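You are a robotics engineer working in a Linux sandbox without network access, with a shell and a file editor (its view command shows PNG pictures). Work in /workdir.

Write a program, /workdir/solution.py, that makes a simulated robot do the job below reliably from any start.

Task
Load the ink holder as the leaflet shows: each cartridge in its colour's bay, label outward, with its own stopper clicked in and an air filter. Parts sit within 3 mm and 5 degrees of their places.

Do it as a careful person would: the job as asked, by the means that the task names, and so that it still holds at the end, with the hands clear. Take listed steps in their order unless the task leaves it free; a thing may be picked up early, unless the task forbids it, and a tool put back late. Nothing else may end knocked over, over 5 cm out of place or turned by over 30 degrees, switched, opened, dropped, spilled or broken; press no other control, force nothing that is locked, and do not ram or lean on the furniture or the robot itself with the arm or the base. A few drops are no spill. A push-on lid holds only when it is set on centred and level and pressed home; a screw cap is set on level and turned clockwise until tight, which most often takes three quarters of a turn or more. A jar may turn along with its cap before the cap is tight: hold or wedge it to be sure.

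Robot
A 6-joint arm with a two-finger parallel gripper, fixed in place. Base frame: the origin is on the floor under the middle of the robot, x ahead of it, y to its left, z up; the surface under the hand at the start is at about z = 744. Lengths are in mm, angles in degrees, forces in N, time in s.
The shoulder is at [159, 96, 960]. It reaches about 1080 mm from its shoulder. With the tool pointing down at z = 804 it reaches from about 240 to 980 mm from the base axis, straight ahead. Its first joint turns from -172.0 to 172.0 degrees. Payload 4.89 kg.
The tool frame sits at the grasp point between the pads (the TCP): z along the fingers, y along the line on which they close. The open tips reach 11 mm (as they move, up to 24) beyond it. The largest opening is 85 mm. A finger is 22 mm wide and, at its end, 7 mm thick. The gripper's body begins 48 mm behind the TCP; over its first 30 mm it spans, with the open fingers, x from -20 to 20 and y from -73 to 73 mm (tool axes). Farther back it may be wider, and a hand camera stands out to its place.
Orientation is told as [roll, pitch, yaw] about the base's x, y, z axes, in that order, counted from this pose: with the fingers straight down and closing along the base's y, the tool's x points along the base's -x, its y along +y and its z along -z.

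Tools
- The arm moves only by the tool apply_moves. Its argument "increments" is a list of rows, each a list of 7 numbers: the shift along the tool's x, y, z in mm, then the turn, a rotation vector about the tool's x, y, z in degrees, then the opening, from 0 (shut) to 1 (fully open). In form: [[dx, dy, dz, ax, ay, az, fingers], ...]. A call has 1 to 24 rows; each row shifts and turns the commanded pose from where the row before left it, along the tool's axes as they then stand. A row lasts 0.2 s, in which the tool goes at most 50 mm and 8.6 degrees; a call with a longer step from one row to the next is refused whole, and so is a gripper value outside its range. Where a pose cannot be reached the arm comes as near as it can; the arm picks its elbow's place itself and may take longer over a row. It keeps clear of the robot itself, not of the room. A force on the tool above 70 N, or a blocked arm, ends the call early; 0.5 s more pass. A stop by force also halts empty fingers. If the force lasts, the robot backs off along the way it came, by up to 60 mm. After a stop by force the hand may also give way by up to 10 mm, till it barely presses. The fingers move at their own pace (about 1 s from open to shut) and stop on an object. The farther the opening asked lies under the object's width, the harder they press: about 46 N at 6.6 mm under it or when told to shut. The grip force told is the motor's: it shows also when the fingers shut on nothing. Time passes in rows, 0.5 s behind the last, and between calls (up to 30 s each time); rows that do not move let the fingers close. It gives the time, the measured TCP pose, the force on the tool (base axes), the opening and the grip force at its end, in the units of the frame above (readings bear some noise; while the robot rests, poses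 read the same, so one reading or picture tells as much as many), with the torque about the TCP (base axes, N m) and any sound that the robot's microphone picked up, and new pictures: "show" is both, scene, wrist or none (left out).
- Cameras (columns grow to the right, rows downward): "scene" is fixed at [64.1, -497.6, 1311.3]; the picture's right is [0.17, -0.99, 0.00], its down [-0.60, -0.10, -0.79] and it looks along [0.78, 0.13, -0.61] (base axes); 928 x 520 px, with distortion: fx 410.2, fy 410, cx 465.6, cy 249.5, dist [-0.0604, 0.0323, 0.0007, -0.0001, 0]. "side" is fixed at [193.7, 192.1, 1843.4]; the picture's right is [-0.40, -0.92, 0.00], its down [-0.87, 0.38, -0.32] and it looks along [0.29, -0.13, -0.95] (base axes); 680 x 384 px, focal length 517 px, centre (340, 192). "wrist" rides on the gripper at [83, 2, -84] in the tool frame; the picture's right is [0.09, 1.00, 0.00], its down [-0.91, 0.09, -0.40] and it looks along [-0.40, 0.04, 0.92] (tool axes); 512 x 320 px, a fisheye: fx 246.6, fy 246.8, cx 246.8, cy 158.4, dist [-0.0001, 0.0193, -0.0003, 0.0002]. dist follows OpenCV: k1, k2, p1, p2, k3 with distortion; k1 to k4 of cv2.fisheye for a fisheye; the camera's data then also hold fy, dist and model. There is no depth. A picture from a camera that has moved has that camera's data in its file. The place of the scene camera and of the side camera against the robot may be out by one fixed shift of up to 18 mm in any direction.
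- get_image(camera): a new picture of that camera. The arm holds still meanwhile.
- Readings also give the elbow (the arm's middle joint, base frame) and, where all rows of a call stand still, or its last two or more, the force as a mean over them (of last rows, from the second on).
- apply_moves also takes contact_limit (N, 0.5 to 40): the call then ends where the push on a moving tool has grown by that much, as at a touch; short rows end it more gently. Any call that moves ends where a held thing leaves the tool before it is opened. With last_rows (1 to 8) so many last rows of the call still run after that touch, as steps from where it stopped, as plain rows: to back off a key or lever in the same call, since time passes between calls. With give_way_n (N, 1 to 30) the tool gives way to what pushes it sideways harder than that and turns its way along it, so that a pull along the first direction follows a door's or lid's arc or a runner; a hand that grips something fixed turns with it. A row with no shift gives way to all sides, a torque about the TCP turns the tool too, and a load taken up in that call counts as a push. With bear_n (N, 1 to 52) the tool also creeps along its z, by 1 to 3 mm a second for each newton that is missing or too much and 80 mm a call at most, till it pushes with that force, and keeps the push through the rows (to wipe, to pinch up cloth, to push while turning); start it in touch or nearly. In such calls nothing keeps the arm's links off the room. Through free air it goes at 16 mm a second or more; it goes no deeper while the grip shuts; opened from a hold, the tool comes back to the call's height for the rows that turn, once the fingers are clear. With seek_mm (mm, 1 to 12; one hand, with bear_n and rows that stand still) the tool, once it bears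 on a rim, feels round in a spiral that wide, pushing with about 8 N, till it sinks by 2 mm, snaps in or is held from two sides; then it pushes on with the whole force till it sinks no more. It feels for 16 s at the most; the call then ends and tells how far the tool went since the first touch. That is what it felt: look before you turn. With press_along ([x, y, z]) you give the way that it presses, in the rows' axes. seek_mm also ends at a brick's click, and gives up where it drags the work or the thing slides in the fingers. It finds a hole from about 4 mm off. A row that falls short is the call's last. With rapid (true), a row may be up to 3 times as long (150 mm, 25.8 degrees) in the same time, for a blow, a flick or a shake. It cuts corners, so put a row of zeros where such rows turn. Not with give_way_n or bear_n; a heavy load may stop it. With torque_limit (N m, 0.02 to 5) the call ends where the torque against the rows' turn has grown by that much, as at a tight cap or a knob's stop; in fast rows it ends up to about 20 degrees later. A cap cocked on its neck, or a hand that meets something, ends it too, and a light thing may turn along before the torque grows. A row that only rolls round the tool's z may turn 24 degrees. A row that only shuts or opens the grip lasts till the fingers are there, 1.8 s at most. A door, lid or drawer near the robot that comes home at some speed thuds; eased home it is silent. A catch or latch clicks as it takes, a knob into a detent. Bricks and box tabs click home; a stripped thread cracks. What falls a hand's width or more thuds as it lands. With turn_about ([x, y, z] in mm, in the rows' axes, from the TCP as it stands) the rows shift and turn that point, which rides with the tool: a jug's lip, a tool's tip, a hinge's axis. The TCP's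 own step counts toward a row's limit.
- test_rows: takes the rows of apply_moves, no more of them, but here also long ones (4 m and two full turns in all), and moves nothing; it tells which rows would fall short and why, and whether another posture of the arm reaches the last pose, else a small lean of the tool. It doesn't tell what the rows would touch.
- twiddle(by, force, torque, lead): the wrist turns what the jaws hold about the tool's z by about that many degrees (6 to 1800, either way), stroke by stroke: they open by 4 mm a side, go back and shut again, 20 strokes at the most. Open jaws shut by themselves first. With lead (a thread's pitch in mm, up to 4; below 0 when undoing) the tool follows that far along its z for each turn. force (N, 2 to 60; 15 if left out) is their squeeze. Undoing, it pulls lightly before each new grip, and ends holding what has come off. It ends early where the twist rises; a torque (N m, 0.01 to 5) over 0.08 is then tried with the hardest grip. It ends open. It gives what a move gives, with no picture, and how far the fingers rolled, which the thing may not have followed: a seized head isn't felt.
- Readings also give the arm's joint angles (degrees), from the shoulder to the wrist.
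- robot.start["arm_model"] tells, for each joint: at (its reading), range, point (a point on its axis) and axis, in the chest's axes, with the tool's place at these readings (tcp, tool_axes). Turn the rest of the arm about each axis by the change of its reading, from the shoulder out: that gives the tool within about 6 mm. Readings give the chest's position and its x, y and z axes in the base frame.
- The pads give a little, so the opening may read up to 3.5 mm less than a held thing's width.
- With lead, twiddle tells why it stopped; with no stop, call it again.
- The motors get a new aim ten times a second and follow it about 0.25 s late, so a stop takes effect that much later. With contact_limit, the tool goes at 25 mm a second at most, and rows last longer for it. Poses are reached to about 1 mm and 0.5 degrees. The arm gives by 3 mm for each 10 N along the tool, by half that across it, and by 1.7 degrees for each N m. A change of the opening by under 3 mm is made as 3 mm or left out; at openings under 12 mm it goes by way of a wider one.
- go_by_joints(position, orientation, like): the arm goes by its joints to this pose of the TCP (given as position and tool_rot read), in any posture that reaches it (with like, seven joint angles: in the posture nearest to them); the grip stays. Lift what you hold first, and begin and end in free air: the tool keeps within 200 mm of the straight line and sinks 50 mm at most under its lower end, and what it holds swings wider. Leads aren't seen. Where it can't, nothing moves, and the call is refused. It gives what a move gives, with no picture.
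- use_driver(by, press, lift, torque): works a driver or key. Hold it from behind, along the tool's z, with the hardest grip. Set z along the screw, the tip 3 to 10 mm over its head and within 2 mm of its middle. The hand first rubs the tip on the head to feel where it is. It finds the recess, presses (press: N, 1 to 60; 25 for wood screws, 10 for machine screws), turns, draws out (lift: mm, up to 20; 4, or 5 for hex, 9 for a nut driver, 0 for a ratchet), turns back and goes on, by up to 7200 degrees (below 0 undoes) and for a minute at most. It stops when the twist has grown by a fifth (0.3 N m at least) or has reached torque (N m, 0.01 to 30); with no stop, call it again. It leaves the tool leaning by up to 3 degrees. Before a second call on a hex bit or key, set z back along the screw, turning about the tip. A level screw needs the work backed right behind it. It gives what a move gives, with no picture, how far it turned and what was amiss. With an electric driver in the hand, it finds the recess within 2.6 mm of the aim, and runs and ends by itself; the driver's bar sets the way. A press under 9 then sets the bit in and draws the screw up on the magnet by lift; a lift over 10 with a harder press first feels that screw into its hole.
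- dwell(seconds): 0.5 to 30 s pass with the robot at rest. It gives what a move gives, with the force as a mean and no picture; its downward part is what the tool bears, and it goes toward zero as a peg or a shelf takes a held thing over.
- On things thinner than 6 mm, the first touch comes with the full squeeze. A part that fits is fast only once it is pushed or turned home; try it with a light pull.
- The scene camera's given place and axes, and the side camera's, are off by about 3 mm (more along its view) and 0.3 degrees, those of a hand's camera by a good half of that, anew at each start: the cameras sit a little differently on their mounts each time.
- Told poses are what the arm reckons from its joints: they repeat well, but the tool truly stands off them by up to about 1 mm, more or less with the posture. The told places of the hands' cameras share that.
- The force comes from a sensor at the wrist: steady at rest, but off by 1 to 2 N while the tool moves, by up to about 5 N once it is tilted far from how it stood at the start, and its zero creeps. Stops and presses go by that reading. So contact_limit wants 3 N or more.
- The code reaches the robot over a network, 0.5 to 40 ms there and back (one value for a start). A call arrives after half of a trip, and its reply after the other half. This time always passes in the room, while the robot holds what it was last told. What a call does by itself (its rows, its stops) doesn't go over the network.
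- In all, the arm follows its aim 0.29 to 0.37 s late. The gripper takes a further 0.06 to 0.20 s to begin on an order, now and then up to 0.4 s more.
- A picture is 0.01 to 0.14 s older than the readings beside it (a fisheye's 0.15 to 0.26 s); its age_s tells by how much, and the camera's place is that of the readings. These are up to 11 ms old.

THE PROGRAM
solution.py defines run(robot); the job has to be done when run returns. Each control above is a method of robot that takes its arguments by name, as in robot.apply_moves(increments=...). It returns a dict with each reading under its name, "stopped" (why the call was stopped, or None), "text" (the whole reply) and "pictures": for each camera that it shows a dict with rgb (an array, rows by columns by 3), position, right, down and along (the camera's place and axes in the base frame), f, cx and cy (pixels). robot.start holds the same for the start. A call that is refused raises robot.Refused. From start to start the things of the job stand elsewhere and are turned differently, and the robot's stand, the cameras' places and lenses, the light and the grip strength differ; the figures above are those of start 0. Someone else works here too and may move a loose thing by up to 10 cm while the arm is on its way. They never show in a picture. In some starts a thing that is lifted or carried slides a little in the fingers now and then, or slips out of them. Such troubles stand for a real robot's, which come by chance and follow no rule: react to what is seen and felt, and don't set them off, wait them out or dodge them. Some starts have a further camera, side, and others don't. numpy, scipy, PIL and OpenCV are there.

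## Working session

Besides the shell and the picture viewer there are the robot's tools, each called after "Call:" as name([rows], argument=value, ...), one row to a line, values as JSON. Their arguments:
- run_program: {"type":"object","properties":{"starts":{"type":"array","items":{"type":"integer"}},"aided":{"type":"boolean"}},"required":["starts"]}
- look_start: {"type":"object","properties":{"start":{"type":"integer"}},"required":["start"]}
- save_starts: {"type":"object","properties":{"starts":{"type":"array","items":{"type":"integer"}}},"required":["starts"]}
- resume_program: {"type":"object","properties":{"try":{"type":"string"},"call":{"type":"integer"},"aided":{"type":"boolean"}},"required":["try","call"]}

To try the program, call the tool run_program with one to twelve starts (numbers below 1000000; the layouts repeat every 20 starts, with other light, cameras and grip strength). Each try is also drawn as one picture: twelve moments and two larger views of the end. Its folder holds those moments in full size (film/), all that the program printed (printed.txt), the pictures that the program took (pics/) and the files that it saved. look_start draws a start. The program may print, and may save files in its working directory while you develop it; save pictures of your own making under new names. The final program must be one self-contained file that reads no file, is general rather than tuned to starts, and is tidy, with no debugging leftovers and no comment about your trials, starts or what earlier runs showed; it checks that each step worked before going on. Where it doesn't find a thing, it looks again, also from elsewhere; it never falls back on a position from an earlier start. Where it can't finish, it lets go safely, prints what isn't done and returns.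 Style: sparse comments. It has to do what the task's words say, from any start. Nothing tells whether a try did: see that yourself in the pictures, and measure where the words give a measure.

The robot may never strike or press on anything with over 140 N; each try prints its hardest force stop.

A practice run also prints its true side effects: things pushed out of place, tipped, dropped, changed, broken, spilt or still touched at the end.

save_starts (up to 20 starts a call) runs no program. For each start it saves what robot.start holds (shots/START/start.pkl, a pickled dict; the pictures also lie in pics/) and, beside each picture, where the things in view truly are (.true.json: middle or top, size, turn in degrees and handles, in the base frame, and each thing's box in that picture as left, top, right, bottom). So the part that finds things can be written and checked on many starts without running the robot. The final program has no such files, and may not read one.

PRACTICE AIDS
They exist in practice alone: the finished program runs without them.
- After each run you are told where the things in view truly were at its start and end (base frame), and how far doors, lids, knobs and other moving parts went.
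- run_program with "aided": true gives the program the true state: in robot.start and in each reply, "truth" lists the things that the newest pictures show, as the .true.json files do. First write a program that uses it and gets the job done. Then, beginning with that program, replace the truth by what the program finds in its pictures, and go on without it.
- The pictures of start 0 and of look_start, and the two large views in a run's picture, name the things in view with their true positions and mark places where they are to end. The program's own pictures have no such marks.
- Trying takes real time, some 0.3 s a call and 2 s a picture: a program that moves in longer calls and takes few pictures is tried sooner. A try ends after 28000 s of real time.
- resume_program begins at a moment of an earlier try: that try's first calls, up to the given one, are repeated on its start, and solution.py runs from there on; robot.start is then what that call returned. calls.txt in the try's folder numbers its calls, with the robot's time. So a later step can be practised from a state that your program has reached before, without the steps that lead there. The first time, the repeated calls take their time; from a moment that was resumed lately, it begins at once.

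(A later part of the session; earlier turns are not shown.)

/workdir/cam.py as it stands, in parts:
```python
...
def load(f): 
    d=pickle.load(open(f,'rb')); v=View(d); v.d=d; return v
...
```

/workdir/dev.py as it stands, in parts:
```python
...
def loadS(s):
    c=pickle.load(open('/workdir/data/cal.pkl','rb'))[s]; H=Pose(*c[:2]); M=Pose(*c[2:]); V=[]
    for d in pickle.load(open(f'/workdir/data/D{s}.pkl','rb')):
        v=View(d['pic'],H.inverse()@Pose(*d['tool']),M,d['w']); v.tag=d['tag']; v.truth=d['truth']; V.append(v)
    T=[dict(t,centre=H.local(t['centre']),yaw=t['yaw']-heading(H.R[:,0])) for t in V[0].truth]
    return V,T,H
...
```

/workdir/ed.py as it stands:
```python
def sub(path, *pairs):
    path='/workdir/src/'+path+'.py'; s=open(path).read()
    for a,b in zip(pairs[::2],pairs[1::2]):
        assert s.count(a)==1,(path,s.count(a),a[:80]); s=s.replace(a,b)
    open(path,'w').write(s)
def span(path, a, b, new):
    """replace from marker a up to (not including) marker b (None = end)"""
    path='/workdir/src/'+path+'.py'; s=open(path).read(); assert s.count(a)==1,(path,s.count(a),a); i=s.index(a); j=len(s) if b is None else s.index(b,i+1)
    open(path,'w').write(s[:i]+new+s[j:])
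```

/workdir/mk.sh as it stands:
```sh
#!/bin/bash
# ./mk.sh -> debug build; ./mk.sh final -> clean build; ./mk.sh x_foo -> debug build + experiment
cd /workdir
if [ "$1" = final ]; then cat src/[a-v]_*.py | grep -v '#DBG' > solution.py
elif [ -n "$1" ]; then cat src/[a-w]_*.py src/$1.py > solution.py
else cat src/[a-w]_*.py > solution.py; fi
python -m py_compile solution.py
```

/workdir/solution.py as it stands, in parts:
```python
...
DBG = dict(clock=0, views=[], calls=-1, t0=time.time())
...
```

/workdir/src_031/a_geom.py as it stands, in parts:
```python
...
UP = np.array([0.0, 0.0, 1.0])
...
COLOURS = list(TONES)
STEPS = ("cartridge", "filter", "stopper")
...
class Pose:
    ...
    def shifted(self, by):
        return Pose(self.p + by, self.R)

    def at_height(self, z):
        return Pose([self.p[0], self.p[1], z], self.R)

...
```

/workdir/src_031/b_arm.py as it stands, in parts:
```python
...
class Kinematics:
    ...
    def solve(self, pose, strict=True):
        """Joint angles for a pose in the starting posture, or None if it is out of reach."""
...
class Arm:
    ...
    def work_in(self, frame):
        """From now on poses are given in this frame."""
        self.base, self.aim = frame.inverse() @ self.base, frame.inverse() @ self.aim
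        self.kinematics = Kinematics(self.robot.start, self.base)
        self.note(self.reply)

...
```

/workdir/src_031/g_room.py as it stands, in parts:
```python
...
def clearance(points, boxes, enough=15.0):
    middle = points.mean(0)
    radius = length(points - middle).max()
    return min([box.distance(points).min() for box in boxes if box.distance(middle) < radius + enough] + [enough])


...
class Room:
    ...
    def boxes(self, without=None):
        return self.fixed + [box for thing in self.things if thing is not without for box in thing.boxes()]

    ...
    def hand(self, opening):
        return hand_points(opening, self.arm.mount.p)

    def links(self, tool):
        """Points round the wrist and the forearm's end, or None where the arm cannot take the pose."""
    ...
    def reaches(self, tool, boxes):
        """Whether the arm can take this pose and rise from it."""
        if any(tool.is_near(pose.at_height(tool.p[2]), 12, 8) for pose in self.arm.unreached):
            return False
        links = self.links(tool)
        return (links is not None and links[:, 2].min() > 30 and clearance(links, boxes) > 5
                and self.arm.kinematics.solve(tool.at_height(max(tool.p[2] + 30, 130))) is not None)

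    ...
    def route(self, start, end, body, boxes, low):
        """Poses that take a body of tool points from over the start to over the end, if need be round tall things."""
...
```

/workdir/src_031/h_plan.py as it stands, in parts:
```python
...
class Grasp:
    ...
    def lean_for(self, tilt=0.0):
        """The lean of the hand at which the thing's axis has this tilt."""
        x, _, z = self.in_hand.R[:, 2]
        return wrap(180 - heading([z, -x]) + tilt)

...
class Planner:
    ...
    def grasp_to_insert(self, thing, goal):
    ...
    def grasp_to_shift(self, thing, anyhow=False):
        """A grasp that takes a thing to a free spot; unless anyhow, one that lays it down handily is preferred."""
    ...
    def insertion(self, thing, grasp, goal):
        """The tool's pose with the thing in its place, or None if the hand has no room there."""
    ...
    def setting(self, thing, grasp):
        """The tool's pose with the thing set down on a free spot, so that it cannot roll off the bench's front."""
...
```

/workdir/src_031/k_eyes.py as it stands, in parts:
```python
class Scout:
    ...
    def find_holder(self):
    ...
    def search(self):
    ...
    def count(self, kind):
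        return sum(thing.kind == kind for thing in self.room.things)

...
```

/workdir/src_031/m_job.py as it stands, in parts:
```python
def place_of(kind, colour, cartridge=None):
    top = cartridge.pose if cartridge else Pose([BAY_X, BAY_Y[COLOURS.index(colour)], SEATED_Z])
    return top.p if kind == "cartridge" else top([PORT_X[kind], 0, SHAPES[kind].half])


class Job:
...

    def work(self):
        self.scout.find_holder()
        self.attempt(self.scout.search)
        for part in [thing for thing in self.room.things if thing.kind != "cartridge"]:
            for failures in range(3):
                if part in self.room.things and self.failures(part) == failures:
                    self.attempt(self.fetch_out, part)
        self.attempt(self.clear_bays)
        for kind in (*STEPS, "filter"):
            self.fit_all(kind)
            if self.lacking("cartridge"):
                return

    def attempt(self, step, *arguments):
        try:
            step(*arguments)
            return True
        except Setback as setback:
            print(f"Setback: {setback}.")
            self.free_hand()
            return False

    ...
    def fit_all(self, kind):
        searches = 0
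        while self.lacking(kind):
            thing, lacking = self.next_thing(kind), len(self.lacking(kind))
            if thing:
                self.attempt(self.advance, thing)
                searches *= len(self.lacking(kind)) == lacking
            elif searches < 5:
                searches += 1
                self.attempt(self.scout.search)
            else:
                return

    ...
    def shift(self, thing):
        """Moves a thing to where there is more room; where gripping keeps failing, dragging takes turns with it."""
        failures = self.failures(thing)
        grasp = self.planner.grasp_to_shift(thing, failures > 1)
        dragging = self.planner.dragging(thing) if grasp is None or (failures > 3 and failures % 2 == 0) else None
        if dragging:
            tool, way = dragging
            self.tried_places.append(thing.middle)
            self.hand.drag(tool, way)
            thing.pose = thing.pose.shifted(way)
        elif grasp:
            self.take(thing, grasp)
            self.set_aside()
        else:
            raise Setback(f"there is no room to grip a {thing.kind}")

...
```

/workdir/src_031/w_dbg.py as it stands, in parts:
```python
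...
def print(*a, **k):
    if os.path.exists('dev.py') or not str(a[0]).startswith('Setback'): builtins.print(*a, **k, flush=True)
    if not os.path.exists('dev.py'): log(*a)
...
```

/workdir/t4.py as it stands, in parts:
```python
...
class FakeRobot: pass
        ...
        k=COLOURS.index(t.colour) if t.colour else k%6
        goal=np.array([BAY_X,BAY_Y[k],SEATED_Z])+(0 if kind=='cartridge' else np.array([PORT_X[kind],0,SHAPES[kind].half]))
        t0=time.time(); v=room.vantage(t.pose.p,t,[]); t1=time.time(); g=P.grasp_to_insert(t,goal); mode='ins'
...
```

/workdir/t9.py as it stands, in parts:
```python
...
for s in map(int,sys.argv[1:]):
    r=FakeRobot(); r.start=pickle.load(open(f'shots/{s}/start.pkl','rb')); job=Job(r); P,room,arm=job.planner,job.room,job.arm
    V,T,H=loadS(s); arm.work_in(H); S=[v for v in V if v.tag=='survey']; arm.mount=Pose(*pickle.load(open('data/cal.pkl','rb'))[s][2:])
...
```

```bash
cd /workdir && export OMP_NUM_THREADS=1 && cat > e1.py <<'E'
from ed import *
sub('g_room','''        links = self.links(tool)
        return (links is not None and links[:, 2].min() > 30 and clearance(links, boxes) > 5
                and self.arm.kinematics.solve(tool.at_height(max(tool.p[2] + 30, 130))) is not None)''',
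'''        links, risen = self.links(tool), tool.shifted(np.clip(145 - tool.p[2], 30, 105) * UP)
        return (links is not None and links[:, 2].min() > 30 and clearance(links, boxes) > 5
                and self.arm.kinematics.solve(risen) is not None)''')
span('m_job','    def work(self):','        for kind in (*STEPS','''    def work(self):
        self.scout.find_holder()
        self.take_stock()
        self.attempt(self.clear_bays)
        if self.scout.misses_any():
            self.take_stock()
''')
sub('m_job','''    def attempt(self, step, *arguments):''','''    def take_stock(self):
        """Finds the loose things and fetches out the small parts that a loaded holder would hem in."""
        self.attempt(self.scout.search)
        for part in [thing for thing in self.room.things if thing.kind != "cartridge"]:
            for failures in range(3):
                if part in self.room.things and self.failures(part) == failures:
                    self.attempt(self.fetch_out, part)

    def attempt(self, step, *arguments):''',
'''            if thing:
''','''            if thing and (searches or self.scout.count(kind) >= len(COLOURS)):
''','(failures > 3 and failures % 2 == 0)','(failures > 4 and failures % 2)',
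'self.scout.misses_any()','any(self.scout.count(kind) < len(COLOURS) for kind in STEPS)')
E
python e1.py && cat > t11.py <<'E'
from t4 import *
import json
LOG=[]
import dev
dev.log=lambda *a,**k: LOG.append(a[0])
for s in map(int,sys.argv[1:]):
    r=FakeRobot(); r.start=pickle.load(open(f'shots/{s}/start.pkl','rb')); job=Job(r)
    c=pickle.load(open('data/cal.pkl','rb'))[s]; job.arm.work_in(Pose(*c[:2])); job.arm.mount=Pose(*c[2:])
    V,T,H=loadS(s); S=[v for v in V if v.tag=='survey']
    def sv(): job.scout.surveys+=1; return S
    job.scout.survey=sv; job.scout.side_views=lambda t:[]; job.scout.note_parts=lambda v:None; job.scout.search(); P=job.planner; room=job.room; out=[]
    for t in sorted([t for t in room.things if t.kind=='cartridge' and t.colour],key=lambda t:COLOURS.index(t.colour)):
        goal=place_of('cartridge',t.colour); g=P.grasp_to_insert(t,goal); m='i'; LOG.clear()
        if g is None: g=P.grasp_to_shift(t); m='S'
        if g is None: m='NONE'
        else:
            e=P.insertion(t,g,goal).shifted(40*UP) if m=='i' else P.setting(t,g)
            room.route(g.tool,e,np.r_[room.hand(g.width),g.in_hand(t.points)],room.boxes(t),True); m+='%d'%round(g.lean_for())+'!'*('NO WAY' in LOG)
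        out.append(m); t.pose=Pose(goal)
    print(s,out,flush=True)
E
(python t11.py 0 1 2 3 4 5 6 7 8 9 > o1.txt 2>&1 &  python t11.py 10 11 12 13 14 15 16 17 18 19 > o2.txt 2>&1; wait); cat o1.txt o2.txt | tail -30
```

```text
Traceback (most recent call last):
  File "/workdir/t11.py", line 20, in <module>
    print(s,out,flush=True)
    ~~~~~^^^^^^^^^^^^^^^^^^
  File "/workdir/src/w_dbg.py", line 11, in print
    if os.path.exists('dev.py') or not str(a[0]).startswith('Setback'): builtins.print(*a, **k, flush=True)
                                                                        ~~~~~~~~~~~~~~^^^^^^^^^^^^^^^^^^^^^
TypeError: print() got multiple values for keyword argument 'flush'
Traceback (most recent call last):
  File "/workdir/t11.py", line 20, in <module>
    print(s,out,flush=True)
    ~~~~~^^^^^^^^^^^^^^^^^^
  File "/workdir/src/w_dbg.py", line 11, in print
    if os.path.exists('dev.py') or not str(a[0]).startswith('Setback'): builtins.print(*a, **k, flush=True)
                                                                        ~~~~~~~~~~~~~~^^^^^^^^^^^^^^^^^^^^^
TypeError: print() got multiple values for keyword argument 'flush'
```

```bash
cd /workdir && export OMP_NUM_THREADS=1 && sed -i 's/,flush=True//' t11.py && (python t11.py 0 1 2 3 4 5 6 7 8 9 > o1.txt 2>&1 &  python t11.py 10 11 12 13 14 15 16 17 18 19 > o2.txt 2>&1; wait); cat o1.txt o2.txt | tail -30
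```

```text
0 ['i0', 'i0', 'i0', 'i0', 'i0', 'i0']
1 ['i0', 'i0', 'i0', 'i0', 'i0', 'i-15']
2 ['i0', 'i0', 'i0', 'i0', 'i0']
3 ['i0', 'i-15', 'i0', 'i0', 'i-15', 'i0']
4 ['i0', 'i0', 'i0', 'i0', 'i0', 'i0']
5 ['i0', 'i0', 'i0', 'i0', 'i0', 'i0']
6 ['i0', 'i0', 'i0', 'i0', 'i0']
7 ['i0', 'i0', 'i0', 'i0']
8 ['i0', 'i0', 'i0', 'i0', 'i0']
9 ['i0', 'i0', 'i0', 'i0', 'i0']
10 ['i0', 'i0', 'i0', 'i0', 'i0']
11 ['i0', 'i15', 'i0', 'i0', 'i0', 'i0']
12 ['i15', 'i0', 'i0', 'i0', 'i0', 'i0']
13 ['i0', 'i0', 'i0', 'i0', 'i0']
14 ['i0', 'i0', 'i0', 'i0']
15 ['i0', 'i0', 'i0', 'i0', 'i0', 'i0']
16 ['i0', 'i0', 'i0', 'i0', 'i0', 'i0']
17 ['i0', 'i0', 'i0', 'i0', 'i0', 'i0']
18 ['i0', 'i0', 'i0', 'i0', 'i0', 'i0']
19 ['i0', 'i0', 'i0', 'i0', 'i0', 'i0']
```

```bash
cd /workdir && export OMP_NUM_THREADS=1 && sed -i "s/    print(s,out)/    print(s,out,[(t.tone is None,round(t.tilt)) for t in room.things if not t.colour],len(room.things))/" t11.py && (python t11.py 2 6 7 8 > o1.txt 2>&1 &  python t11.py 9 10 13 14 > o2.txt 2>&1; wait); cat o1.txt o2.txt; for d in runs/031_* runs/030_*; do grep -m1 ' search ' $d/log.txt | python3 -c "
import sys,ast; l=ast.literal_eval(sys.stdin.read().split('search ')[1]); print('${d: -3}',[sum(t[0]==k and (k=='f' or t[1] is not None) for t in l) for k in 'cfs'],end='; ')"; done; ./mk.sh final && python lint.py && wc -l solution.py && grep -n "#" solution.py | cut -c1-150 && head -30 solution.py
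```

```text
2 ['i0', 'i0', 'i0', 'i0', 'i0'] [(True, 0)] 6
6 ['i0', 'i0', 'i0', 'i0', 'i0'] [(True, 0)] 6
7 ['i0', 'i0', 'i0', 'i0'] [(True, 0), (True, 0)] 6
8 ['i0', 'i0', 'i0', 'i0', 'i0'] [(True, 0)] 6
9 ['i0', 'i0', 'i0', 'i0', 'i0'] [(True, 0)] 6
10 ['i0', 'i0', 'i0', 'i0', 'i0'] [(True, 0)] 6
13 ['i0', 'i0', 'i0', 'i0', 'i0'] [(True, 0)] 6
14 ['i0', 'i0', 'i0', 'i0'] [(True, 0), (True, 0)] 6
411 [6, 6, 5]; 440 [6, 6, 6]; 443 [6, 6, 6]; 446 [6, 6, 6]; 448 [6, 6, 6]; 449 [6, 6, 6]; 450 [6, 6, 6]; 451 [6, 6, 5]; 452 [6, 6, 6]; 455 [6, 6, 5]; 456 [6, 6, 5]; 459 [6, 6, 6]; 400 [6, 5, 6]; 411 [6, 6, 5]; 420 [6, 5, 6]; 421 [6, 6, 6]; 424 [6, 6, 6]; 425 [6, 6, 6]; 426 [6, 6, 6]; 429 [6, 6, 6]; 431 [6, 6, 5]; 432 [6, 6, 6]; 433 [6, 6, 6]; 438 [6, 6, 6]; unused global []
1994 solution.py
16:# In the leaflet's order, which is also that of the bays from left to right; see tones() for the figures.
22:# Holder frame: origin on the table under its middle, x to its back, y to the left.
32:# Cartridge frame: origin in the middle of its top, label towards -x.
1123:        self.sill = 0.0  # The height of what the fingertips have met beside it, such as ink tubes.
"""Loads the ink holder as the leaflet shows: cartridges, then air filters, then stoppers."""
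import contextlib
import functools
import itertools
import re

import cv2
import numpy as np
from scipy import ndimage
from scipy.optimize import linear_sum_assignment
from scipy.spatial.transform import Rotation

UP = np.array([0.0, 0.0, 1.0])
DOWNWARD = np.diag([-1.0, 1.0, -1.0])

# In the leaflet's order, which is also that of the bays from left to right; see tones() for the figures.
TONES = {"black": (-0.62, 0.0, -0.03), "cyan": (-0.3, -0.6, -0.33), "magenta": (-0.3, 1.0, -0.5),
         "yellow": (-0.3, 0.14, 1.1), "orange": (-0.33, 0.68, 0.8), "grey": (-0.21, 0.0, -0.05)}
COLOURS = list(TONES)
STEPS = ("cartridge", "filter", "stopper")

# Holder frame: origin on the table under its middle, x to its back, y to the left.
HOLDER = np.array([91.0, 290.0, 45.7])
BAY = np.array([57.3, 29.2])
BAY_X = 6.0
BAY_Y = 47.0 * (2.5 - np.arange(6))
BAY_FLOOR = 12.0
TAB = np.array([19.0, 28.4])
TAB_X = -36.2
BENCH = (-262, -620), (300, 590)
```

```bash
cd /workdir && rm -rf src_032 && cp -r src src_032 && cp solution.py final_032.py; grep -c "DBG\|dbg_\|truth\|open(" solution.py; md5sum solution.py
```

```text
0
eb771775a9f2c009b8dd5535b9f5586c  solution.py
```

Call:
run_program(starts=[460,461,462,464,465,467,468,472,473,474,477,478])

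```text
start 460: the program ran to its end; ended at 2068 s after 980 calls; force stops 0; side effects: none; picture: runs/032_start460/film.png
truly, at the start (base frame, mm): black ink cartridge middle [398.0, -54.0, 792.0], turned -179.0 degrees; air filter middle [590.0, -17.0, 772.0], turned -105.0 degrees; cyan ink cartridge middle [553.0, 124.0, 792.0], turned 72.0 degrees; air filter middle [367.0, -329.0, 760.0], turned -72.0 degrees; magenta ink cartridge middle [605.0, 357.0, 792.0], turned 160.0 degrees; air filter middle [345.0, -273.0, 760.0], turned -126.0 degrees; yellow ink cartridge middle [704.0, 160.0, 792.0], turned -150.0 degrees; air filter middle [643.0, -577.0, 760.0], turned 111.0 degrees; orange ink cartridge middle [502.0, 260.0, 792.0], turned -115.0 degrees; air filter middle [432.0, -208.0, 760.0], turned -125.0 degrees; grey ink cartridge middle [568.0, 283.0, 792.0], turned -11.0 degrees; air filter middle [721.0, -162.0, 754.0], turned 85.0 degrees; black stopper middle [456.0, -105.0, 752.0], turned 102.0 degrees; cyan stopper middle [418.0, -383.0, 752.0], turned -139.0 degrees; magenta stopper middle [686.0, -232.0, 752.0], turned 10.0 degrees; yellow stopper middle [487.0, -23.0, 752.0], turned -61.0 degrees
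truly, at the end (base frame, mm): black ink cartridge middle [575.0, 25.0, 804.0], turned -94.0 degrees; air filter middle [576.0, -211.0, 854.0], turned 57.0 degrees; cyan ink cartridge middle [573.0, -22.0, 804.0], turned -93.0 degrees; air filter middle [581.0, -117.0, 854.0], turned -71.0 degrees; magenta ink cartridge middle [570.0, -69.0, 804.0], turned -93.0 degrees; air filter middle [585.0, -70.0, 854.0], turned -125.0 degrees; yellow ink cartridge middle [567.0, -116.0, 804.0], turned -94.0 degrees; air filter middle [578.0, -163.0, 854.0], turned 111.0 degrees; orange ink cartridge middle [563.0, -162.0, 804.0], turned -93.0 degrees; air filter middle [589.0, 24.0, 854.0], turned -125.0 degrees; grey ink cartridge middle [561.0, -209.0, 804.0], turned -94.0 degrees; air filter middle [587.0, -22.0, 854.0], turned -142.0 degrees; black stopper middle [561.0, 26.0, 853.0], turned 137.0 degrees; cyan stopper middle [558.0, -21.0, 853.0], turned 141.0 degrees; magenta stopper middle [555.0, -68.0, 853.0], turned -160.0 degrees; yellow stopper middle [552.0, -115.0, 853.0], turned -132.0 degrees
Setback: there is no room to grip a filter.
Setback: it has slid in the fingers.
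Setback: it has slid in the fingers.
Setback: it has slid in the fingers.
The holder is loaded.

start 461: the program ran to its end; ended at 1612 s after 761 calls; force stops 0; side effects: none; picture: runs/032_start461/film.png
truly, at the start (base frame, mm): black ink cartridge middle [604.0, 127.0, 788.0], turned -15.0 degrees; air filter middle [620.0, -154.0, 756.0], turned 85.0 degrees; cyan ink cartridge middle [845.0, 437.0, 788.0], turned -178.0 degrees; air filter middle [894.0, 27.0, 756.0], turned -71.0 degrees; magenta ink cartridge middle [746.0, 459.0, 788.0], turned 65.0 degrees; air filter middle [885.0, 237.0, 756.0], turned 40.0 degrees; yellow ink cartridge middle [556.0, 354.0, 788.0], turned 68.0 degrees; air filter middle [542.0, 97.0, 756.0], turned 26.0 degrees; orange ink cartridge middle [592.0, 223.0, 788.0], turned -12.0 degrees; air filter middle [896.0, -166.0, 756.0], turned -4.0 degrees; grey ink cartridge middle [731.0, 572.0, 788.0], turned 34.0 degrees; air filter middle [811.0, 178.0, 756.0], turned -85.0 degrees; black stopper middle [767.0, -186.0, 748.0], turned -129.0 degrees; cyan stopper middle [745.0, 61.0, 760.0], turned 12.0 degrees; magenta stopper middle [661.0, -245.0, 748.0], turned -135.0 degrees; yellow stopper middle [807.0, -14.0, 748.0], turned 67.0 degrees
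truly, at the end (base frame, mm): black ink cartridge middle [727.0, 299.0, 800.0], turned -84.0 degrees; air filter middle [761.0, 113.0, 850.0], turned 85.0 degrees; cyan ink cartridge middle [732.0, 253.0, 800.0], turned -84.0 degrees; air filter middle [756.0, 160.0, 850.0], turned -70.0 degrees; magenta ink cartridge middle [737.0, 206.0, 800.0], turned -84.0 degrees; air filter middle [746.0, 254.0, 850.0], turned 40.0 degrees; yellow ink cartridge middle [742.0, 159.0, 800.0], turned -84.0 degrees; air filter middle [751.0, 207.0, 850.0], turned 27.0 degrees; orange ink cartridge middle [747.0, 112.0, 800.0], turned -84.0 degrees; air filter middle [766.0, 66.0, 850.0], turned -4.0 degrees; grey ink cartridge middle [752.0, 65.0, 800.0], turned -84.0 degrees; air filter middle [741.0, 300.0, 850.0], turned -85.0 degrees; black stopper middle [712.0, 298.0, 850.0], turned -129.0 degrees; cyan stopper middle [718.0, 251.0, 850.0], turned 180.0 degrees; magenta stopper middle [722.0, 204.0, 850.0], turned -141.0 degrees; yellow stopper middle [727.0, 157.0, 850.0], turned 150.0 degrees
Setback: there is no room to grip a stopper.
The holder is loaded.

start 462: the program ran to its end; ended at 1422 s after 706 calls; force stops 0; side effects: none; picture: runs/032_start462/film.png
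truly, at the start (base frame, mm): black ink cartridge middle [539.0, 270.0, 786.0], turned 20.0 degrees; air filter middle [699.0, -191.0, 754.0], turned -147.0 degrees; cyan ink cartridge middle [649.0, 359.0, 786.0], turned 69.0 degrees; air filter middle [728.0, -230.0, 748.0], turned -29.0 degrees; magenta ink cartridge middle [530.0, 195.0, 786.0], turned -175.0 degrees; air filter middle [741.0, -375.0, 754.0], turned 167.0 degrees; yellow ink cartridge middle [491.0, 405.0, 786.0], turned -174.0 degrees; air filter middle [551.0, -161.0, 754.0], turned -63.0 degrees; orange ink cartridge middle [732.0, 230.0, 786.0], turned 1.0 degrees; air filter middle [768.0, -202.0, 754.0], turned 101.0 degrees; grey ink cartridge middle [619.0, 234.0, 786.0], turned -164.0 degrees; air filter middle [703.0, -116.0, 754.0], turned 154.0 degrees; black stopper middle [477.0, -59.0, 746.0], turned -172.0 degrees; cyan stopper middle [440.0, 13.0, 746.0], turned 16.0 degrees; magenta stopper middle [504.0, -170.0, 746.0], turned 70.0 degrees; yellow stopper middle [724.0, -298.0, 746.0], turned -149.0 degrees
truly, at the end (base frame, mm): black ink cartridge middle [629.0, 91.0, 798.0], turned -92.0 degrees; air filter middle [640.0, -3.0, 848.0], turned -147.0 degrees; cyan ink cartridge middle [627.0, 44.0, 798.0], turned -92.0 degrees; air filter middle [637.0, -97.0, 848.0], turned -137.0 degrees; magenta ink cartridge middle [625.0, -3.0, 798.0], turned -93.0 degrees; air filter middle [635.0, -145.0, 848.0], turned 167.0 degrees; yellow ink cartridge middle [624.0, -50.0, 798.0], turned -92.0 degrees; air filter middle [644.0, 90.0, 848.0], turned -64.0 degrees; orange ink cartridge middle [622.0, -97.0, 798.0], turned -92.0 degrees; air filter middle [638.0, -51.0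, 848.0], turned 101.0 degrees; grey ink cartridge middle [620.0, -144.0, 798.0], turned -92.0 degrees; air filter middle [642.0, 44.0, 848.0], turned 154.0 degrees; black stopper middle [614.0, 92.0, 848.0], turned -149.0 degrees; cyan stopper middle [613.0, 45.0, 848.0], turned 177.0 degrees; magenta stopper middle [611.0, -2.0, 848.0], turned 95.0 degrees; yellow stopper middle [609.0, -49.0, 848.0], turned 177.0 degrees
The holder is loaded.

start 464: the program ran to its end; ended at 1430 s after 718 calls; force stops 0; side effects: none; picture: runs/032_start464/film.png
truly, at the start (base frame, mm): black ink cartridge middle [698.0, 100.0, 792.0], turned -82.0 degrees; air filter middle [619.0, -90.0, 760.0], turned 5.0 degrees; cyan ink cartridge middle [726.0, 195.0, 792.0], turned -102.0 degrees; air filter middle [756.0, -254.0, 760.0], turned -178.0 degrees; magenta ink cartridge middle [639.0, 309.0, 792.0], turned 99.0 degrees; air filter middle [807.0, -471.0, 760.0], turned 11.0 degrees; yellow ink cartridge middle [773.0, 85.0, 792.0], turned 167.0 degrees; air filter middle [584.0, -184.0, 760.0], turned -76.0 degrees; orange ink cartridge middle [867.0, 210.0, 792.0], turned 177.0 degrees; air filter middle [846.0, -295.0, 760.0], turned -35.0 degrees; grey ink cartridge middle [577.0, -11.0, 792.0], turned 64.0 degrees; air filter middle [835.0, -242.0, 760.0], turned 76.0 degrees; black stopper middle [561.0, -476.0, 752.0], turned 56.0 degrees; cyan stopper middle [546.0, -416.0, 752.0], turned 37.0 degrees; magenta stopper middle [571.0, -256.0, 752.0], turned -38.0 degrees; orange stopper middle [521.0, -366.0, 752.0], turned 36.0 degrees
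truly, at the end (base frame, mm): black ink cartridge middle [701.0, 25.0, 804.0], turned -92.0 degrees; air filter middle [715.0, -22.0, 854.0], turned 5.0 degrees; cyan ink cartridge middle [700.0, -21.0, 804.0], turned -92.0 degrees; air filter middle [716.0, 24.0, 854.0], turned -178.0 degrees; magenta ink cartridge middle [698.0, -68.0, 804.0], turned -92.0 degrees; air filter middle [706.0, -209.0, 854.0], turned 11.0 degrees; yellow ink cartridge middle [696.0, -116.0, 804.0], turned -92.0 degrees; air filter middle [712.0, -69.0, 854.0], turned -76.0 degrees; orange ink cartridge middle [694.0, -163.0, 804.0], turned -92.0 degrees; air filter middle [708.0, -163.0, 854.0], turned -35.0 degrees; grey ink cartridge middle [691.0, -209.0, 804.0], turned -92.0 degrees; air filter middle [710.0, -116.0, 854.0], turned 61.0 degrees; black stopper middle [687.0, 26.0, 854.0], turned 177.0 degrees; cyan stopper middle [686.0, -21.0, 854.0], turned 129.0 degrees; magenta stopper middle [683.0, -68.0, 854.0], turned 177.0 degrees; yellow stopper middle [681.0, -115.0, 854.0], turned -83.0 degrees
The holder is loaded.

start 465: the program ran to its end; ended at 2075 s after 973 calls; force stops 0; side effects: none; picture: runs/032_start465/film.png
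truly, at the start (base frame, mm): black ink cartridge middle [797.0, 171.0, 787.0], turned 127.0 degrees; air filter middle [823.0, -224.0, 755.0], turned 83.0 degrees; cyan ink cartridge middle [510.0, -52.0, 787.0], turned -16.0 degrees; air filter middle [757.0, -147.0, 755.0], turned 110.0 degrees; magenta ink cartridge middle [786.0, 265.0, 787.0], turned -72.0 degrees; air filter middle [714.0, -156.0, 755.0], turned -104.0 degrees; yellow ink cartridge middle [531.0, 171.0, 787.0], turned 105.0 degrees; air filter middle [817.0, -162.0, 755.0], turned -114.0 degrees; orange ink cartridge middle [559.0, 351.0, 787.0], turned 176.0 degrees; air filter middle [517.0, -233.0, 755.0], turned 19.0 degrees; grey ink cartridge middle [816.0, 66.0, 787.0], turned 153.0 degrees; air filter middle [689.0, -426.0, 755.0], turned -82.0 degrees; black stopper middle [648.0, -377.0, 747.0], turned -112.0 degrees; cyan stopper middle [519.0, -350.0, 747.0], turned -56.0 degrees; magenta stopper middle [591.0, -12.0, 747.0], turned -140.0 degrees; orange stopper middle [562.0, -184.0, 747.0], turned -1.0 degrees
truly, at the end (base frame, mm): black ink cartridge middle [662.0, 133.0, 799.0], turned -88.0 degrees; air filter middle [681.0, -8.0, 849.0], turned 83.0 degrees; cyan ink cartridge middle [664.0, 86.0, 799.0], turned -88.0 degrees; air filter middle [678.0, 86.0, 849.0], turned 110.0 degrees; magenta ink cartridge middle [665.0, 40.0, 799.0], turned -88.0 degrees; air filter middle [676.0, 133.0, 849.0], turned 166.0 degrees; yellow ink cartridge middle [667.0, -8.0, 799.0], turned -88.0 degrees; air filter middle [680.0, 40.0, 849.0], turned -44.0 degrees; orange ink cartridge middle [669.0, -55.0, 799.0], turned -88.0 degrees; air filter middle [684.0, -55.0,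 849.0], turned 18.0 degrees; grey ink cartridge middle [670.0, -102.0, 799.0], turned -88.0 degrees; air filter middle [685.0, -101.0, 849.0], turned -82.0 degrees; black stopper middle [647.0, 132.0, 849.0], turned -142.0 degrees; cyan stopper middle [649.0, 85.0, 849.0], turned -180.0 degrees; magenta stopper middle [651.0, 39.0, 849.0], turned -134.0 degrees; yellow stopper middle [652.0, -9.0, 849.0], turned -164.0 degrees
Setback: it slipped out of the fingers.
Setback: it slipped out of the fingers.
The holder is loaded.

start 467: the program ran to its end; ended at 2040 s after 945 calls; force stops 0; side effects: none; picture: runs/032_start467/film.png
truly, at the start (base frame, mm): black ink cartridge middle [858.0, 13.0, 789.0], turned -154.0 degrees; air filter middle [536.0, -280.0, 757.0], turned 163.0 degrees; cyan ink cartridge middle [665.0, 257.0, 789.0], turned -83.0 degrees; air filter middle [832.0, -172.0, 757.0], turned -154.0 degrees; magenta ink cartridge middle [601.0, 358.0, 789.0], turned -108.0 degrees; air filter middle [533.0, -394.0, 757.0], turned 87.0 degrees; yellow ink cartridge middle [486.0, 174.0, 789.0], turned 16.0 degrees; air filter middle [682.0, -237.0, 757.0], turned 116.0 degrees; orange ink cartridge middle [790.0, 239.0, 789.0], turned -49.0 degrees; air filter middle [599.0, -186.0, 757.0], turned -88.0 degrees; grey ink cartridge middle [801.0, 360.0, 789.0], turned 59.0 degrees; air filter middle [799.0, -38.0, 754.0], turned 130.0 degrees; black stopper middle [590.0, -384.0, 749.0], turned 10.0 degrees; cyan stopper middle [745.0, -55.0, 749.0], turned -141.0 degrees; magenta stopper middle [798.0, -389.0, 749.0], turned 122.0 degrees; yellow stopper middle [858.0, -63.0, 749.0], turned 85.0 degrees
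truly, at the end (base frame, mm): black ink cartridge middle [684.0, 107.0, 801.0], turned -87.0 degrees; air filter middle [710.0, -80.0, 852.0], turned 163.0 degrees; cyan ink cartridge middle [686.0, 59.0, 801.0], turned -87.0 degrees; air filter middle [707.0, -34.0, 852.0], turned -153.0 degrees; magenta ink cartridge middle [689.0, 12.0, 801.0], turned -87.0 degrees; air filter middle [713.0, -128.0, 852.0], turned 86.0 degrees; yellow ink cartridge middle [692.0, -35.0, 801.0], turned -86.0 degrees; air filter middle [698.0, 108.0, 852.0], turned 157.0 degrees; orange ink cartridge middle [695.0, -81.0, 801.0], turned -87.0 degrees; air filter middle [704.0, 13.0, 852.0], turned -88.0 degrees; grey ink cartridge middle [698.0, -129.0, 801.0], turned -87.0 degrees; air filter middle [701.0, 60.0, 852.0], turned -147.0 degrees; black stopper middle [669.0, 106.0, 851.0], turned -177.0 degrees; cyan stopper middle [672.0, 58.0, 851.0], turned -4.0 degrees; magenta stopper middle [674.0, 11.0, 851.0], turned 105.0 degrees; yellow stopper middle [678.0, -36.0, 851.0], turned 179.0 degrees
Setback: there is no room to grip a stopper.
Setback: it slipped out of the fingers.
Setback: it slipped out of the fingers.
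The holder is loaded.

start 468: the program ran to its end; ended at 1418 s after 710 calls; force stops 0; side effects: none; picture: runs/032_start468/film.png
truly, at the start (base frame, mm): black ink cartridge middle [498.0, 73.0, 787.0], turned 76.0 degrees; air filter middle [515.0, -122.0, 755.0], turned 132.0 degrees; cyan ink cartridge middle [795.0, -17.0, 787.0], turned -136.0 degrees; air filter middle [540.0, -486.0, 755.0], turned -10.0 degrees; magenta ink cartridge middle [690.0, 257.0, 787.0], turned -71.0 degrees; air filter middle [830.0, -598.0, 755.0], turned 41.0 degrees; yellow ink cartridge middle [450.0, -82.0, 787.0], turned 3.0 degrees; air filter middle [838.0, -457.0, 755.0], turned -54.0 degrees; orange ink cartridge middle [640.0, 135.0, 787.0], turned -113.0 degrees; air filter middle [489.0, -317.0, 755.0], turned 110.0 degrees; grey ink cartridge middle [525.0, -1.0, 787.0], turned -146.0 degrees; air filter middle [634.0, -365.0, 755.0], turned -40.0 degrees; black stopper middle [612.0, -249.0, 747.0], turned 165.0 degrees; cyan stopper middle [825.0, -343.0, 747.0], turned -12.0 degrees; magenta stopper middle [822.0, -500.0, 747.0], turned -149.0 degrees; yellow stopper middle [706.0, -343.0, 747.0], turned -108.0 degrees
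truly, at the end (base frame, mm): black ink cartridge middle [660.0, -55.0, 799.0], turned -86.0 degrees; air filter middle [678.0, -101.0, 850.0], turned 132.0 degrees; cyan ink cartridge middle [663.0, -102.0, 799.0], turned -86.0 degrees; air filter middle [688.0, -242.0, 850.0], turned -11.0 degrees; magenta ink cartridge middle [667.0, -148.0, 799.0], turned -86.0 degrees; air filter middle [691.0, -288.0, 849.0], turned 55.0 degrees; yellow ink cartridge middle [670.0, -196.0, 799.0], turned -86.0 degrees; air filter middle [684.0, -195.0, 850.0], turned -54.0 degrees; orange ink cartridge middle [674.0, -242.0, 799.0], turned -86.0 degrees; air filter middle [682.0, -148.0, 850.0], turned 110.0 degrees; grey ink cartridge middle [677.0, -289.0, 799.0], turned -86.0 degrees; air filter middle [675.0, -54.0, 850.0], turned 35.0 degrees; black stopper middle [646.0, -56.0, 849.0], turned 175.0 degrees; cyan stopper middle [649.0, -103.0, 849.0], turned -170.0 degrees; magenta stopper middle [652.0, -150.0, 849.0], turned -176.0 degrees; yellow stopper middle [655.0, -197.0, 849.0], turned -178.0 degrees
The holder is loaded.

start 472: the program ran to its end; ended at 1672 s after 778 calls; force stops 0; side effects: none; picture: runs/032_start472/film.png
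truly, at the start (base frame, mm): black ink cartridge middle [852.0, 470.0, 797.0], turned 45.0 degrees; air filter middle [839.0, 86.0, 759.0], turned -38.0 degrees; cyan ink cartridge middle [735.0, 288.0, 797.0], turned -5.0 degrees; air filter middle [798.0, 41.0, 765.0], turned -132.0 degrees; magenta ink cartridge middle [627.0, 292.0, 797.0], turned 176.0 degrees; air filter middle [871.0, -131.0, 765.0], turned -140.0 degrees; yellow ink cartridge middle [655.0, 398.0, 797.0], turned 155.0 degrees; air filter middle [611.0, -33.0, 765.0], turned -178.0 degrees; orange ink cartridge middle [825.0, 406.0, 797.0], turned -106.0 degrees; air filter middle [573.0, 39.0, 765.0], turned 149.0 degrees; grey ink cartridge middle [896.0, 225.0, 797.0], turned -144.0 degrees; air filter middle [570.0, -139.0, 765.0], turned 146.0 degrees; black stopper middle [814.0, -332.0, 757.0], turned -161.0 degrees; cyan stopper middle [786.0, -139.0, 757.0], turned 101.0 degrees; magenta stopper middle [748.0, -20.0, 769.0], turned 169.0 degrees; yellow stopper middle [844.0, 16.0, 757.0], turned -167.0 degrees
truly, at the end (base frame, mm): black ink cartridge middle [742.0, 166.0, 809.0], turned -91.0 degrees; air filter middle [756.0, 119.0, 859.0], turned -155.0 degrees; cyan ink cartridge middle [741.0, 120.0, 809.0], turned -91.0 degrees; air filter middle [756.0, 166.0, 859.0], turned -133.0 degrees; magenta ink cartridge middle [740.0, 72.0, 809.0], turned -91.0 degrees; air filter middle [753.0, -22.0, 859.0], turned -140.0 degrees; yellow ink cartridge middle [739.0, 25.0, 809.0], turned -91.0 degrees; air filter middle [753.0, 25.0, 859.0], turned -178.0 degrees; orange ink cartridge middle [739.0, -22.0, 809.0], turned -91.0 degrees; air filter middle [754.0, 72.0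, 859.0], turned 149.0 degrees; grey ink cartridge middle [738.0, -69.0, 809.0], turned -91.0 degrees; air filter middle [752.0, -70.0, 859.0], turned 147.0 degrees; black stopper middle [727.0, 166.0, 858.0], turned -146.0 degrees; cyan stopper middle [727.0, 120.0, 858.0], turned -166.0 degrees; magenta stopper middle [725.0, 72.0, 858.0], turned 171.0 degrees; yellow stopper middle [724.0, 25.0, 858.0], turned 82.0 degrees
Setback: there is no room to grip a stopper.
The holder is loaded.

start 473: the program ran to its end; ended at 3526 s after 1549 calls; force stops 0; side effects: ink black stopper on the floor; picture: runs/032_start473/film.png
truly, at the start (base frame, mm): black ink cartridge middle [690.0, 393.0, 780.0], turned -31.0 degrees; air filter middle [689.0, 10.0, 748.0], turned 63.0 degrees; cyan ink cartridge middle [529.0, 278.0, 780.0], turned -11.0 degrees; air filter middle [766.0, 20.0, 760.0], turned -160.0 degrees; magenta ink cartridge middle [627.0, 286.0, 780.0], turned -88.0 degrees; air filter middle [606.0, -217.0, 748.0], turned 102.0 degrees; yellow ink cartridge middle [566.0, 158.0, 780.0], turned 38.0 degrees; air filter middle [607.0, -125.0, 748.0], turned 4.0 degrees; orange ink cartridge middle [803.0, 441.0, 780.0], turned -175.0 degrees; air filter middle [655.0, -207.0, 748.0], turned -179.0 degrees; grey ink cartridge middle [818.0, 280.0, 780.0], turned 19.0 degrees; air filter middle [655.0, 48.0, 748.0], turned -1.0 degrees; black stopper middle [904.0, -88.0, 740.0], turned 81.0 degrees; cyan stopper middle [673.0, 99.0, 740.0], turned 144.0 degrees; magenta stopper middle [596.0, 24.0, 740.0], turned 123.0 degrees; yellow stopper middle [680.0, -69.0, 740.0], turned -113.0 degrees
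truly, at the end (base frame, mm): black ink cartridge middle [744.0, 202.0, 792.0], turned -86.0 degrees; air filter middle [758.0, 202.0, 842.0], turned 63.0 degrees; cyan ink cartridge middle [747.0, 155.0, 792.0], turned -86.0 degrees; air filter middle [765.0, 109.0, 842.0], turned 30.0 degrees; magenta ink cartridge middle [751.0, 108.0, 792.0], turned -86.0 degrees; air filter middle [774.0, -33.0, 842.0], turned 102.0 degrees; yellow ink cartridge middle [754.0, 61.0, 792.0], turned -86.0 degrees; air filter middle [768.0, 62.0, 842.0], turned -11.0 degrees; orange ink cartridge middle [757.0, 14.0, 792.0], turned -86.0 degrees; air filter middle [771.0, 15.0, 842.0], turned 180.0 degrees; grey ink cartridge middle [760.0, -33.0, 792.0], turned -86.0 degrees; air filter middle [762.0, 156.0, 842.0], turned 0.0 degrees; black stopper middle [888.0, 435.0, 2.0], turned 164.0 degrees; cyan stopper middle [733.0, 154.0, 841.0], turned 150.0 degrees; magenta stopper middle [736.0, 107.0, 841.0], turned 146.0 degrees; yellow stopper middle [739.0, 60.0, 841.0], turned 148.0 degrees
Setback: there is no room to grip a filter.
Setback: it slipped out of the fingers.
Setback: it slipped out of the fingers.
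Setback: it slipped out of the fingers.
Gave up: the arm cannot get there.
Not done: stopper for black.

start 474: the program ran to its end; ended at 1655 s after 792 calls; force stops 0; side effects: none; picture: runs/032_start474/film.png
truly, at the start (base frame, mm): black ink cartridge middle [670.0, 110.0, 782.0], turned 77.0 degrees; air filter middle [878.0, -386.0, 750.0], turned 133.0 degrees; cyan ink cartridge middle [736.0, 307.0, 782.0], turned -46.0 degrees; air filter middle [669.0, -210.0, 750.0], turned 165.0 degrees; magenta ink cartridge middle [549.0, -116.0, 782.0], turned 12.0 degrees; air filter middle [689.0, -504.0, 750.0], turned -46.0 degrees; yellow ink cartridge middle [720.0, 217.0, 782.0], turned -57.0 degrees; air filter middle [609.0, -236.0, 750.0], turned 103.0 degrees; orange ink cartridge middle [843.0, 90.0, 782.0], turned 173.0 degrees; air filter middle [690.0, -147.0, 750.0], turned -17.0 degrees; grey ink cartridge middle [774.0, 113.0, 782.0], turned -79.0 degrees; air filter middle [827.0, -263.0, 750.0], turned -90.0 degrees; black stopper middle [583.0, -367.0, 742.0], turned 157.0 degrees; cyan stopper middle [705.0, -270.0, 742.0], turned 31.0 degrees; magenta stopper middle [635.0, -531.0, 742.0], turned -99.0 degrees; yellow stopper middle [901.0, -257.0, 742.0], turned 21.0 degrees
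truly, at the end (base frame, mm): black ink cartridge middle [763.0, 9.0, 794.0], turned -92.0 degrees; air filter middle [770.0, -179.0, 844.0], turned 133.0 degrees; cyan ink cartridge middle [761.0, -38.0, 794.0], turned -92.0 degrees; air filter middle [774.0, -86.0, 844.0], turned 166.0 degrees; magenta ink cartridge middle [759.0, -85.0, 794.0], turned -92.0 degrees; air filter middle [769.0, -226.0, 844.0], turned -31.0 degrees; yellow ink cartridge middle [758.0, -132.0, 794.0], turned -92.0 degrees; air filter middle [772.0, -133.0, 844.0], turned 103.0 degrees; orange ink cartridge middle [756.0, -179.0, 794.0], turned -92.0 degrees; air filter middle [776.0, -39.0, 844.0], turned -16.0 degrees; grey ink cartridge middle [754.0, -225.0, 794.0], turned -92.0 degrees; air filter middle [778.0, 8.0, 844.0], turned -91.0 degrees; black stopper middle [748.0, 10.0, 844.0], turned 144.0 degrees; cyan stopper middle [746.0, -38.0, 844.0], turned 22.0 degrees; magenta stopper middle [745.0, -84.0, 844.0], turned -147.0 degrees; yellow stopper middle [743.0, -131.0, 844.0], turned 152.0 degrees
Setback: the fingers did not close on it as planned.
The holder is loaded.

start 477: the program ran to its end; ended at 1688 s after 786 calls; force stops 0; side effects: none; picture: runs/032_start477/film.png
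truly, at the start (base frame, mm): black ink cartridge middle [628.0, 390.0, 782.0], turned -143.0 degrees; air filter middle [388.0, -204.0, 750.0], turned -164.0 degrees; cyan ink cartridge middle [689.0, 187.0, 782.0], turned -116.0 degrees; air filter middle [656.0, 110.0, 750.0], turned -140.0 degrees; magenta ink cartridge middle [361.0, 273.0, 782.0], turned 176.0 degrees; air filter middle [568.0, -366.0, 750.0], turned 22.0 degrees; yellow ink cartridge middle [425.0, 208.0, 782.0], turned 5.0 degrees; air filter middle [389.0, -306.0, 750.0], turned -32.0 degrees; orange ink cartridge middle [568.0, 275.0, 782.0], turned -19.0 degrees; air filter middle [695.0, -277.0, 750.0], turned 23.0 degrees; grey ink cartridge middle [590.0, 544.0, 782.0], turned -101.0 degrees; air filter middle [522.0, -375.0, 750.0], turned -92.0 degrees; black stopper middle [719.0, -31.0, 742.0], turned -177.0 degrees; cyan stopper middle [720.0, -162.0, 742.0], turned 120.0 degrees; magenta stopper middle [410.0, -123.0, 742.0], turned 25.0 degrees; yellow stopper middle [431.0, 22.0, 742.0], turned 161.0 degrees
truly, at the end (base frame, mm): black ink cartridge middle [580.0, 174.0, 794.0], turned -92.0 degrees; air filter middle [593.0, 126.0, 844.0], turned -164.0 degrees; cyan ink cartridge middle [579.0, 127.0, 794.0], turned -92.0 degrees; air filter middle [594.0, 173.0, 844.0], turned -140.0 degrees; magenta ink cartridge middle [576.0, 79.0, 794.0], turned -92.0 degrees; air filter middle [587.0, -15.0, 844.0], turned 22.0 degrees; yellow ink cartridge middle [575.0, 32.0, 794.0], turned -93.0 degrees; air filter middle [590.0, 32.0, 844.0], turned -32.0 degrees; orange ink cartridge middle [573.0, -15.0, 794.0], turned -92.0 degrees; air filter middle [591.0, 78.0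, 844.0], turned 23.0 degrees; grey ink cartridge middle [572.0, -62.0, 794.0], turned -92.0 degrees; air filter middle [586.0, -62.0, 844.0], turned -91.0 degrees; black stopper middle [565.0, 174.0, 844.0], turned 151.0 degrees; cyan stopper middle [564.0, 127.0, 844.0], turned 145.0 degrees; magenta stopper middle [562.0, 79.0, 844.0], turned 158.0 degrees; yellow stopper middle [561.0, 33.0, 844.0], turned 143.0 degrees
Setback: the fingers did not close on it as planned.
The holder is loaded.

start 478: the program ran to its end; ended at 1921 s after 919 calls; force stops 0; side effects: none; picture: runs/032_start478/film.png
truly, at the start (base frame, mm): black ink cartridge middle [644.0, 243.0, 797.0], turned -139.0 degrees; air filter middle [820.0, -51.0, 765.0], turned -136.0 degrees; cyan ink cartridge middle [826.0, 131.0, 797.0], turned -172.0 degrees; air filter middle [807.0, -265.0, 765.0], turned -134.0 degrees; magenta ink cartridge middle [566.0, 73.0, 797.0], turned -90.0 degrees; air filter middle [570.0, -271.0, 765.0], turned -162.0 degrees; yellow ink cartridge middle [664.0, 77.0, 797.0], turned -91.0 degrees; air filter middle [575.0, -23.0, 765.0], turned 17.0 degrees; orange ink cartridge middle [773.0, 253.0, 797.0], turned -156.0 degrees; air filter middle [877.0, -268.0, 765.0], turned 103.0 degrees; grey ink cartridge middle [631.0, 396.0, 797.0], turned -59.0 degrees; air filter middle [626.0, -262.0, 765.0], turned 149.0 degrees; black stopper middle [614.0, -505.0, 757.0], turned 146.0 degrees; cyan stopper middle [563.0, -385.0, 757.0], turned -56.0 degrees; magenta stopper middle [639.0, -44.0, 757.0], turned -77.0 degrees; yellow stopper middle [612.0, -197.0, 757.0], turned 14.0 degrees
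truly, at the end (base frame, mm): black ink cartridge middle [722.0, 33.0, 809.0], turned -89.0 degrees; air filter middle [737.0, -14.0, 859.0], turned -135.0 degrees; cyan ink cartridge middle [722.0, -14.0, 809.0], turned -89.0 degrees; air filter middle [736.0, 33.0, 859.0], turned 152.0 degrees; magenta ink cartridge middle [723.0, -61.0, 809.0], turned -89.0 degrees; air filter middle [740.0, -202.0, 859.0], turned -162.0 degrees; yellow ink cartridge middle [723.0, -108.0, 809.0], turned -89.0 degrees; air filter middle [738.0, -61.0, 859.0], turned -168.0 degrees; orange ink cartridge middle [725.0, -154.0, 809.0], turned -89.0 degrees; air filter middle [739.0, -155.0, 859.0], turned 104.0 degrees; grey ink cartridge middle [725.0, -202.0, 809.0], turned -89.0 degrees; air filter middle [738.0, -107.0, 859.0], turned 149.0 degrees; black stopper middle [708.0, 33.0, 859.0], turned 143.0 degrees; cyan stopper middle [708.0, -14.0, 859.0], turned -180.0 degrees; magenta stopper middle [708.0, -61.0, 859.0], turned -133.0 degrees; yellow stopper middle [709.0, -108.0, 859.0], turned -165.0 degrees
Setback: it slipped out of the fingers.
Setback: it slipped out of the fingers.
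Setback: the fingers did not close on it as planned.
The holder is loaded.
```

```bash
cd /workdir; ls runs/032_start473/film; head -3 runs/032_start473/calls.txt | cut -c1-300; grep -n -i "left the tool\|thud\|reach" runs/032_start473/calls.txt | cut -c1-260; tail -8 runs/032_start473/calls.txt | cut -c1-260
```

```text
00_0s.png
01_56s.png
02_180s.png
03_284s.png
04_542s.png
05_845s.png
06_1195s.png
07_1476s.png
08_2017s.png
09_2481s.png
10_3215s.png
11_3526s.png
1 2.9 s apply_moves
2 4.0 s apply_moves
3 7.2 s apply_moves
1542 3484.9 s apply_moves
1543 3487.4 s apply_moves
1544 3488.5 s apply_moves
1545 3491.1 s apply_moves
1546 3492.2 s apply_moves
1547 3494.3 s apply_moves
1548 3495.4 s apply_moves
1549 3526.5 s apply_moves
```

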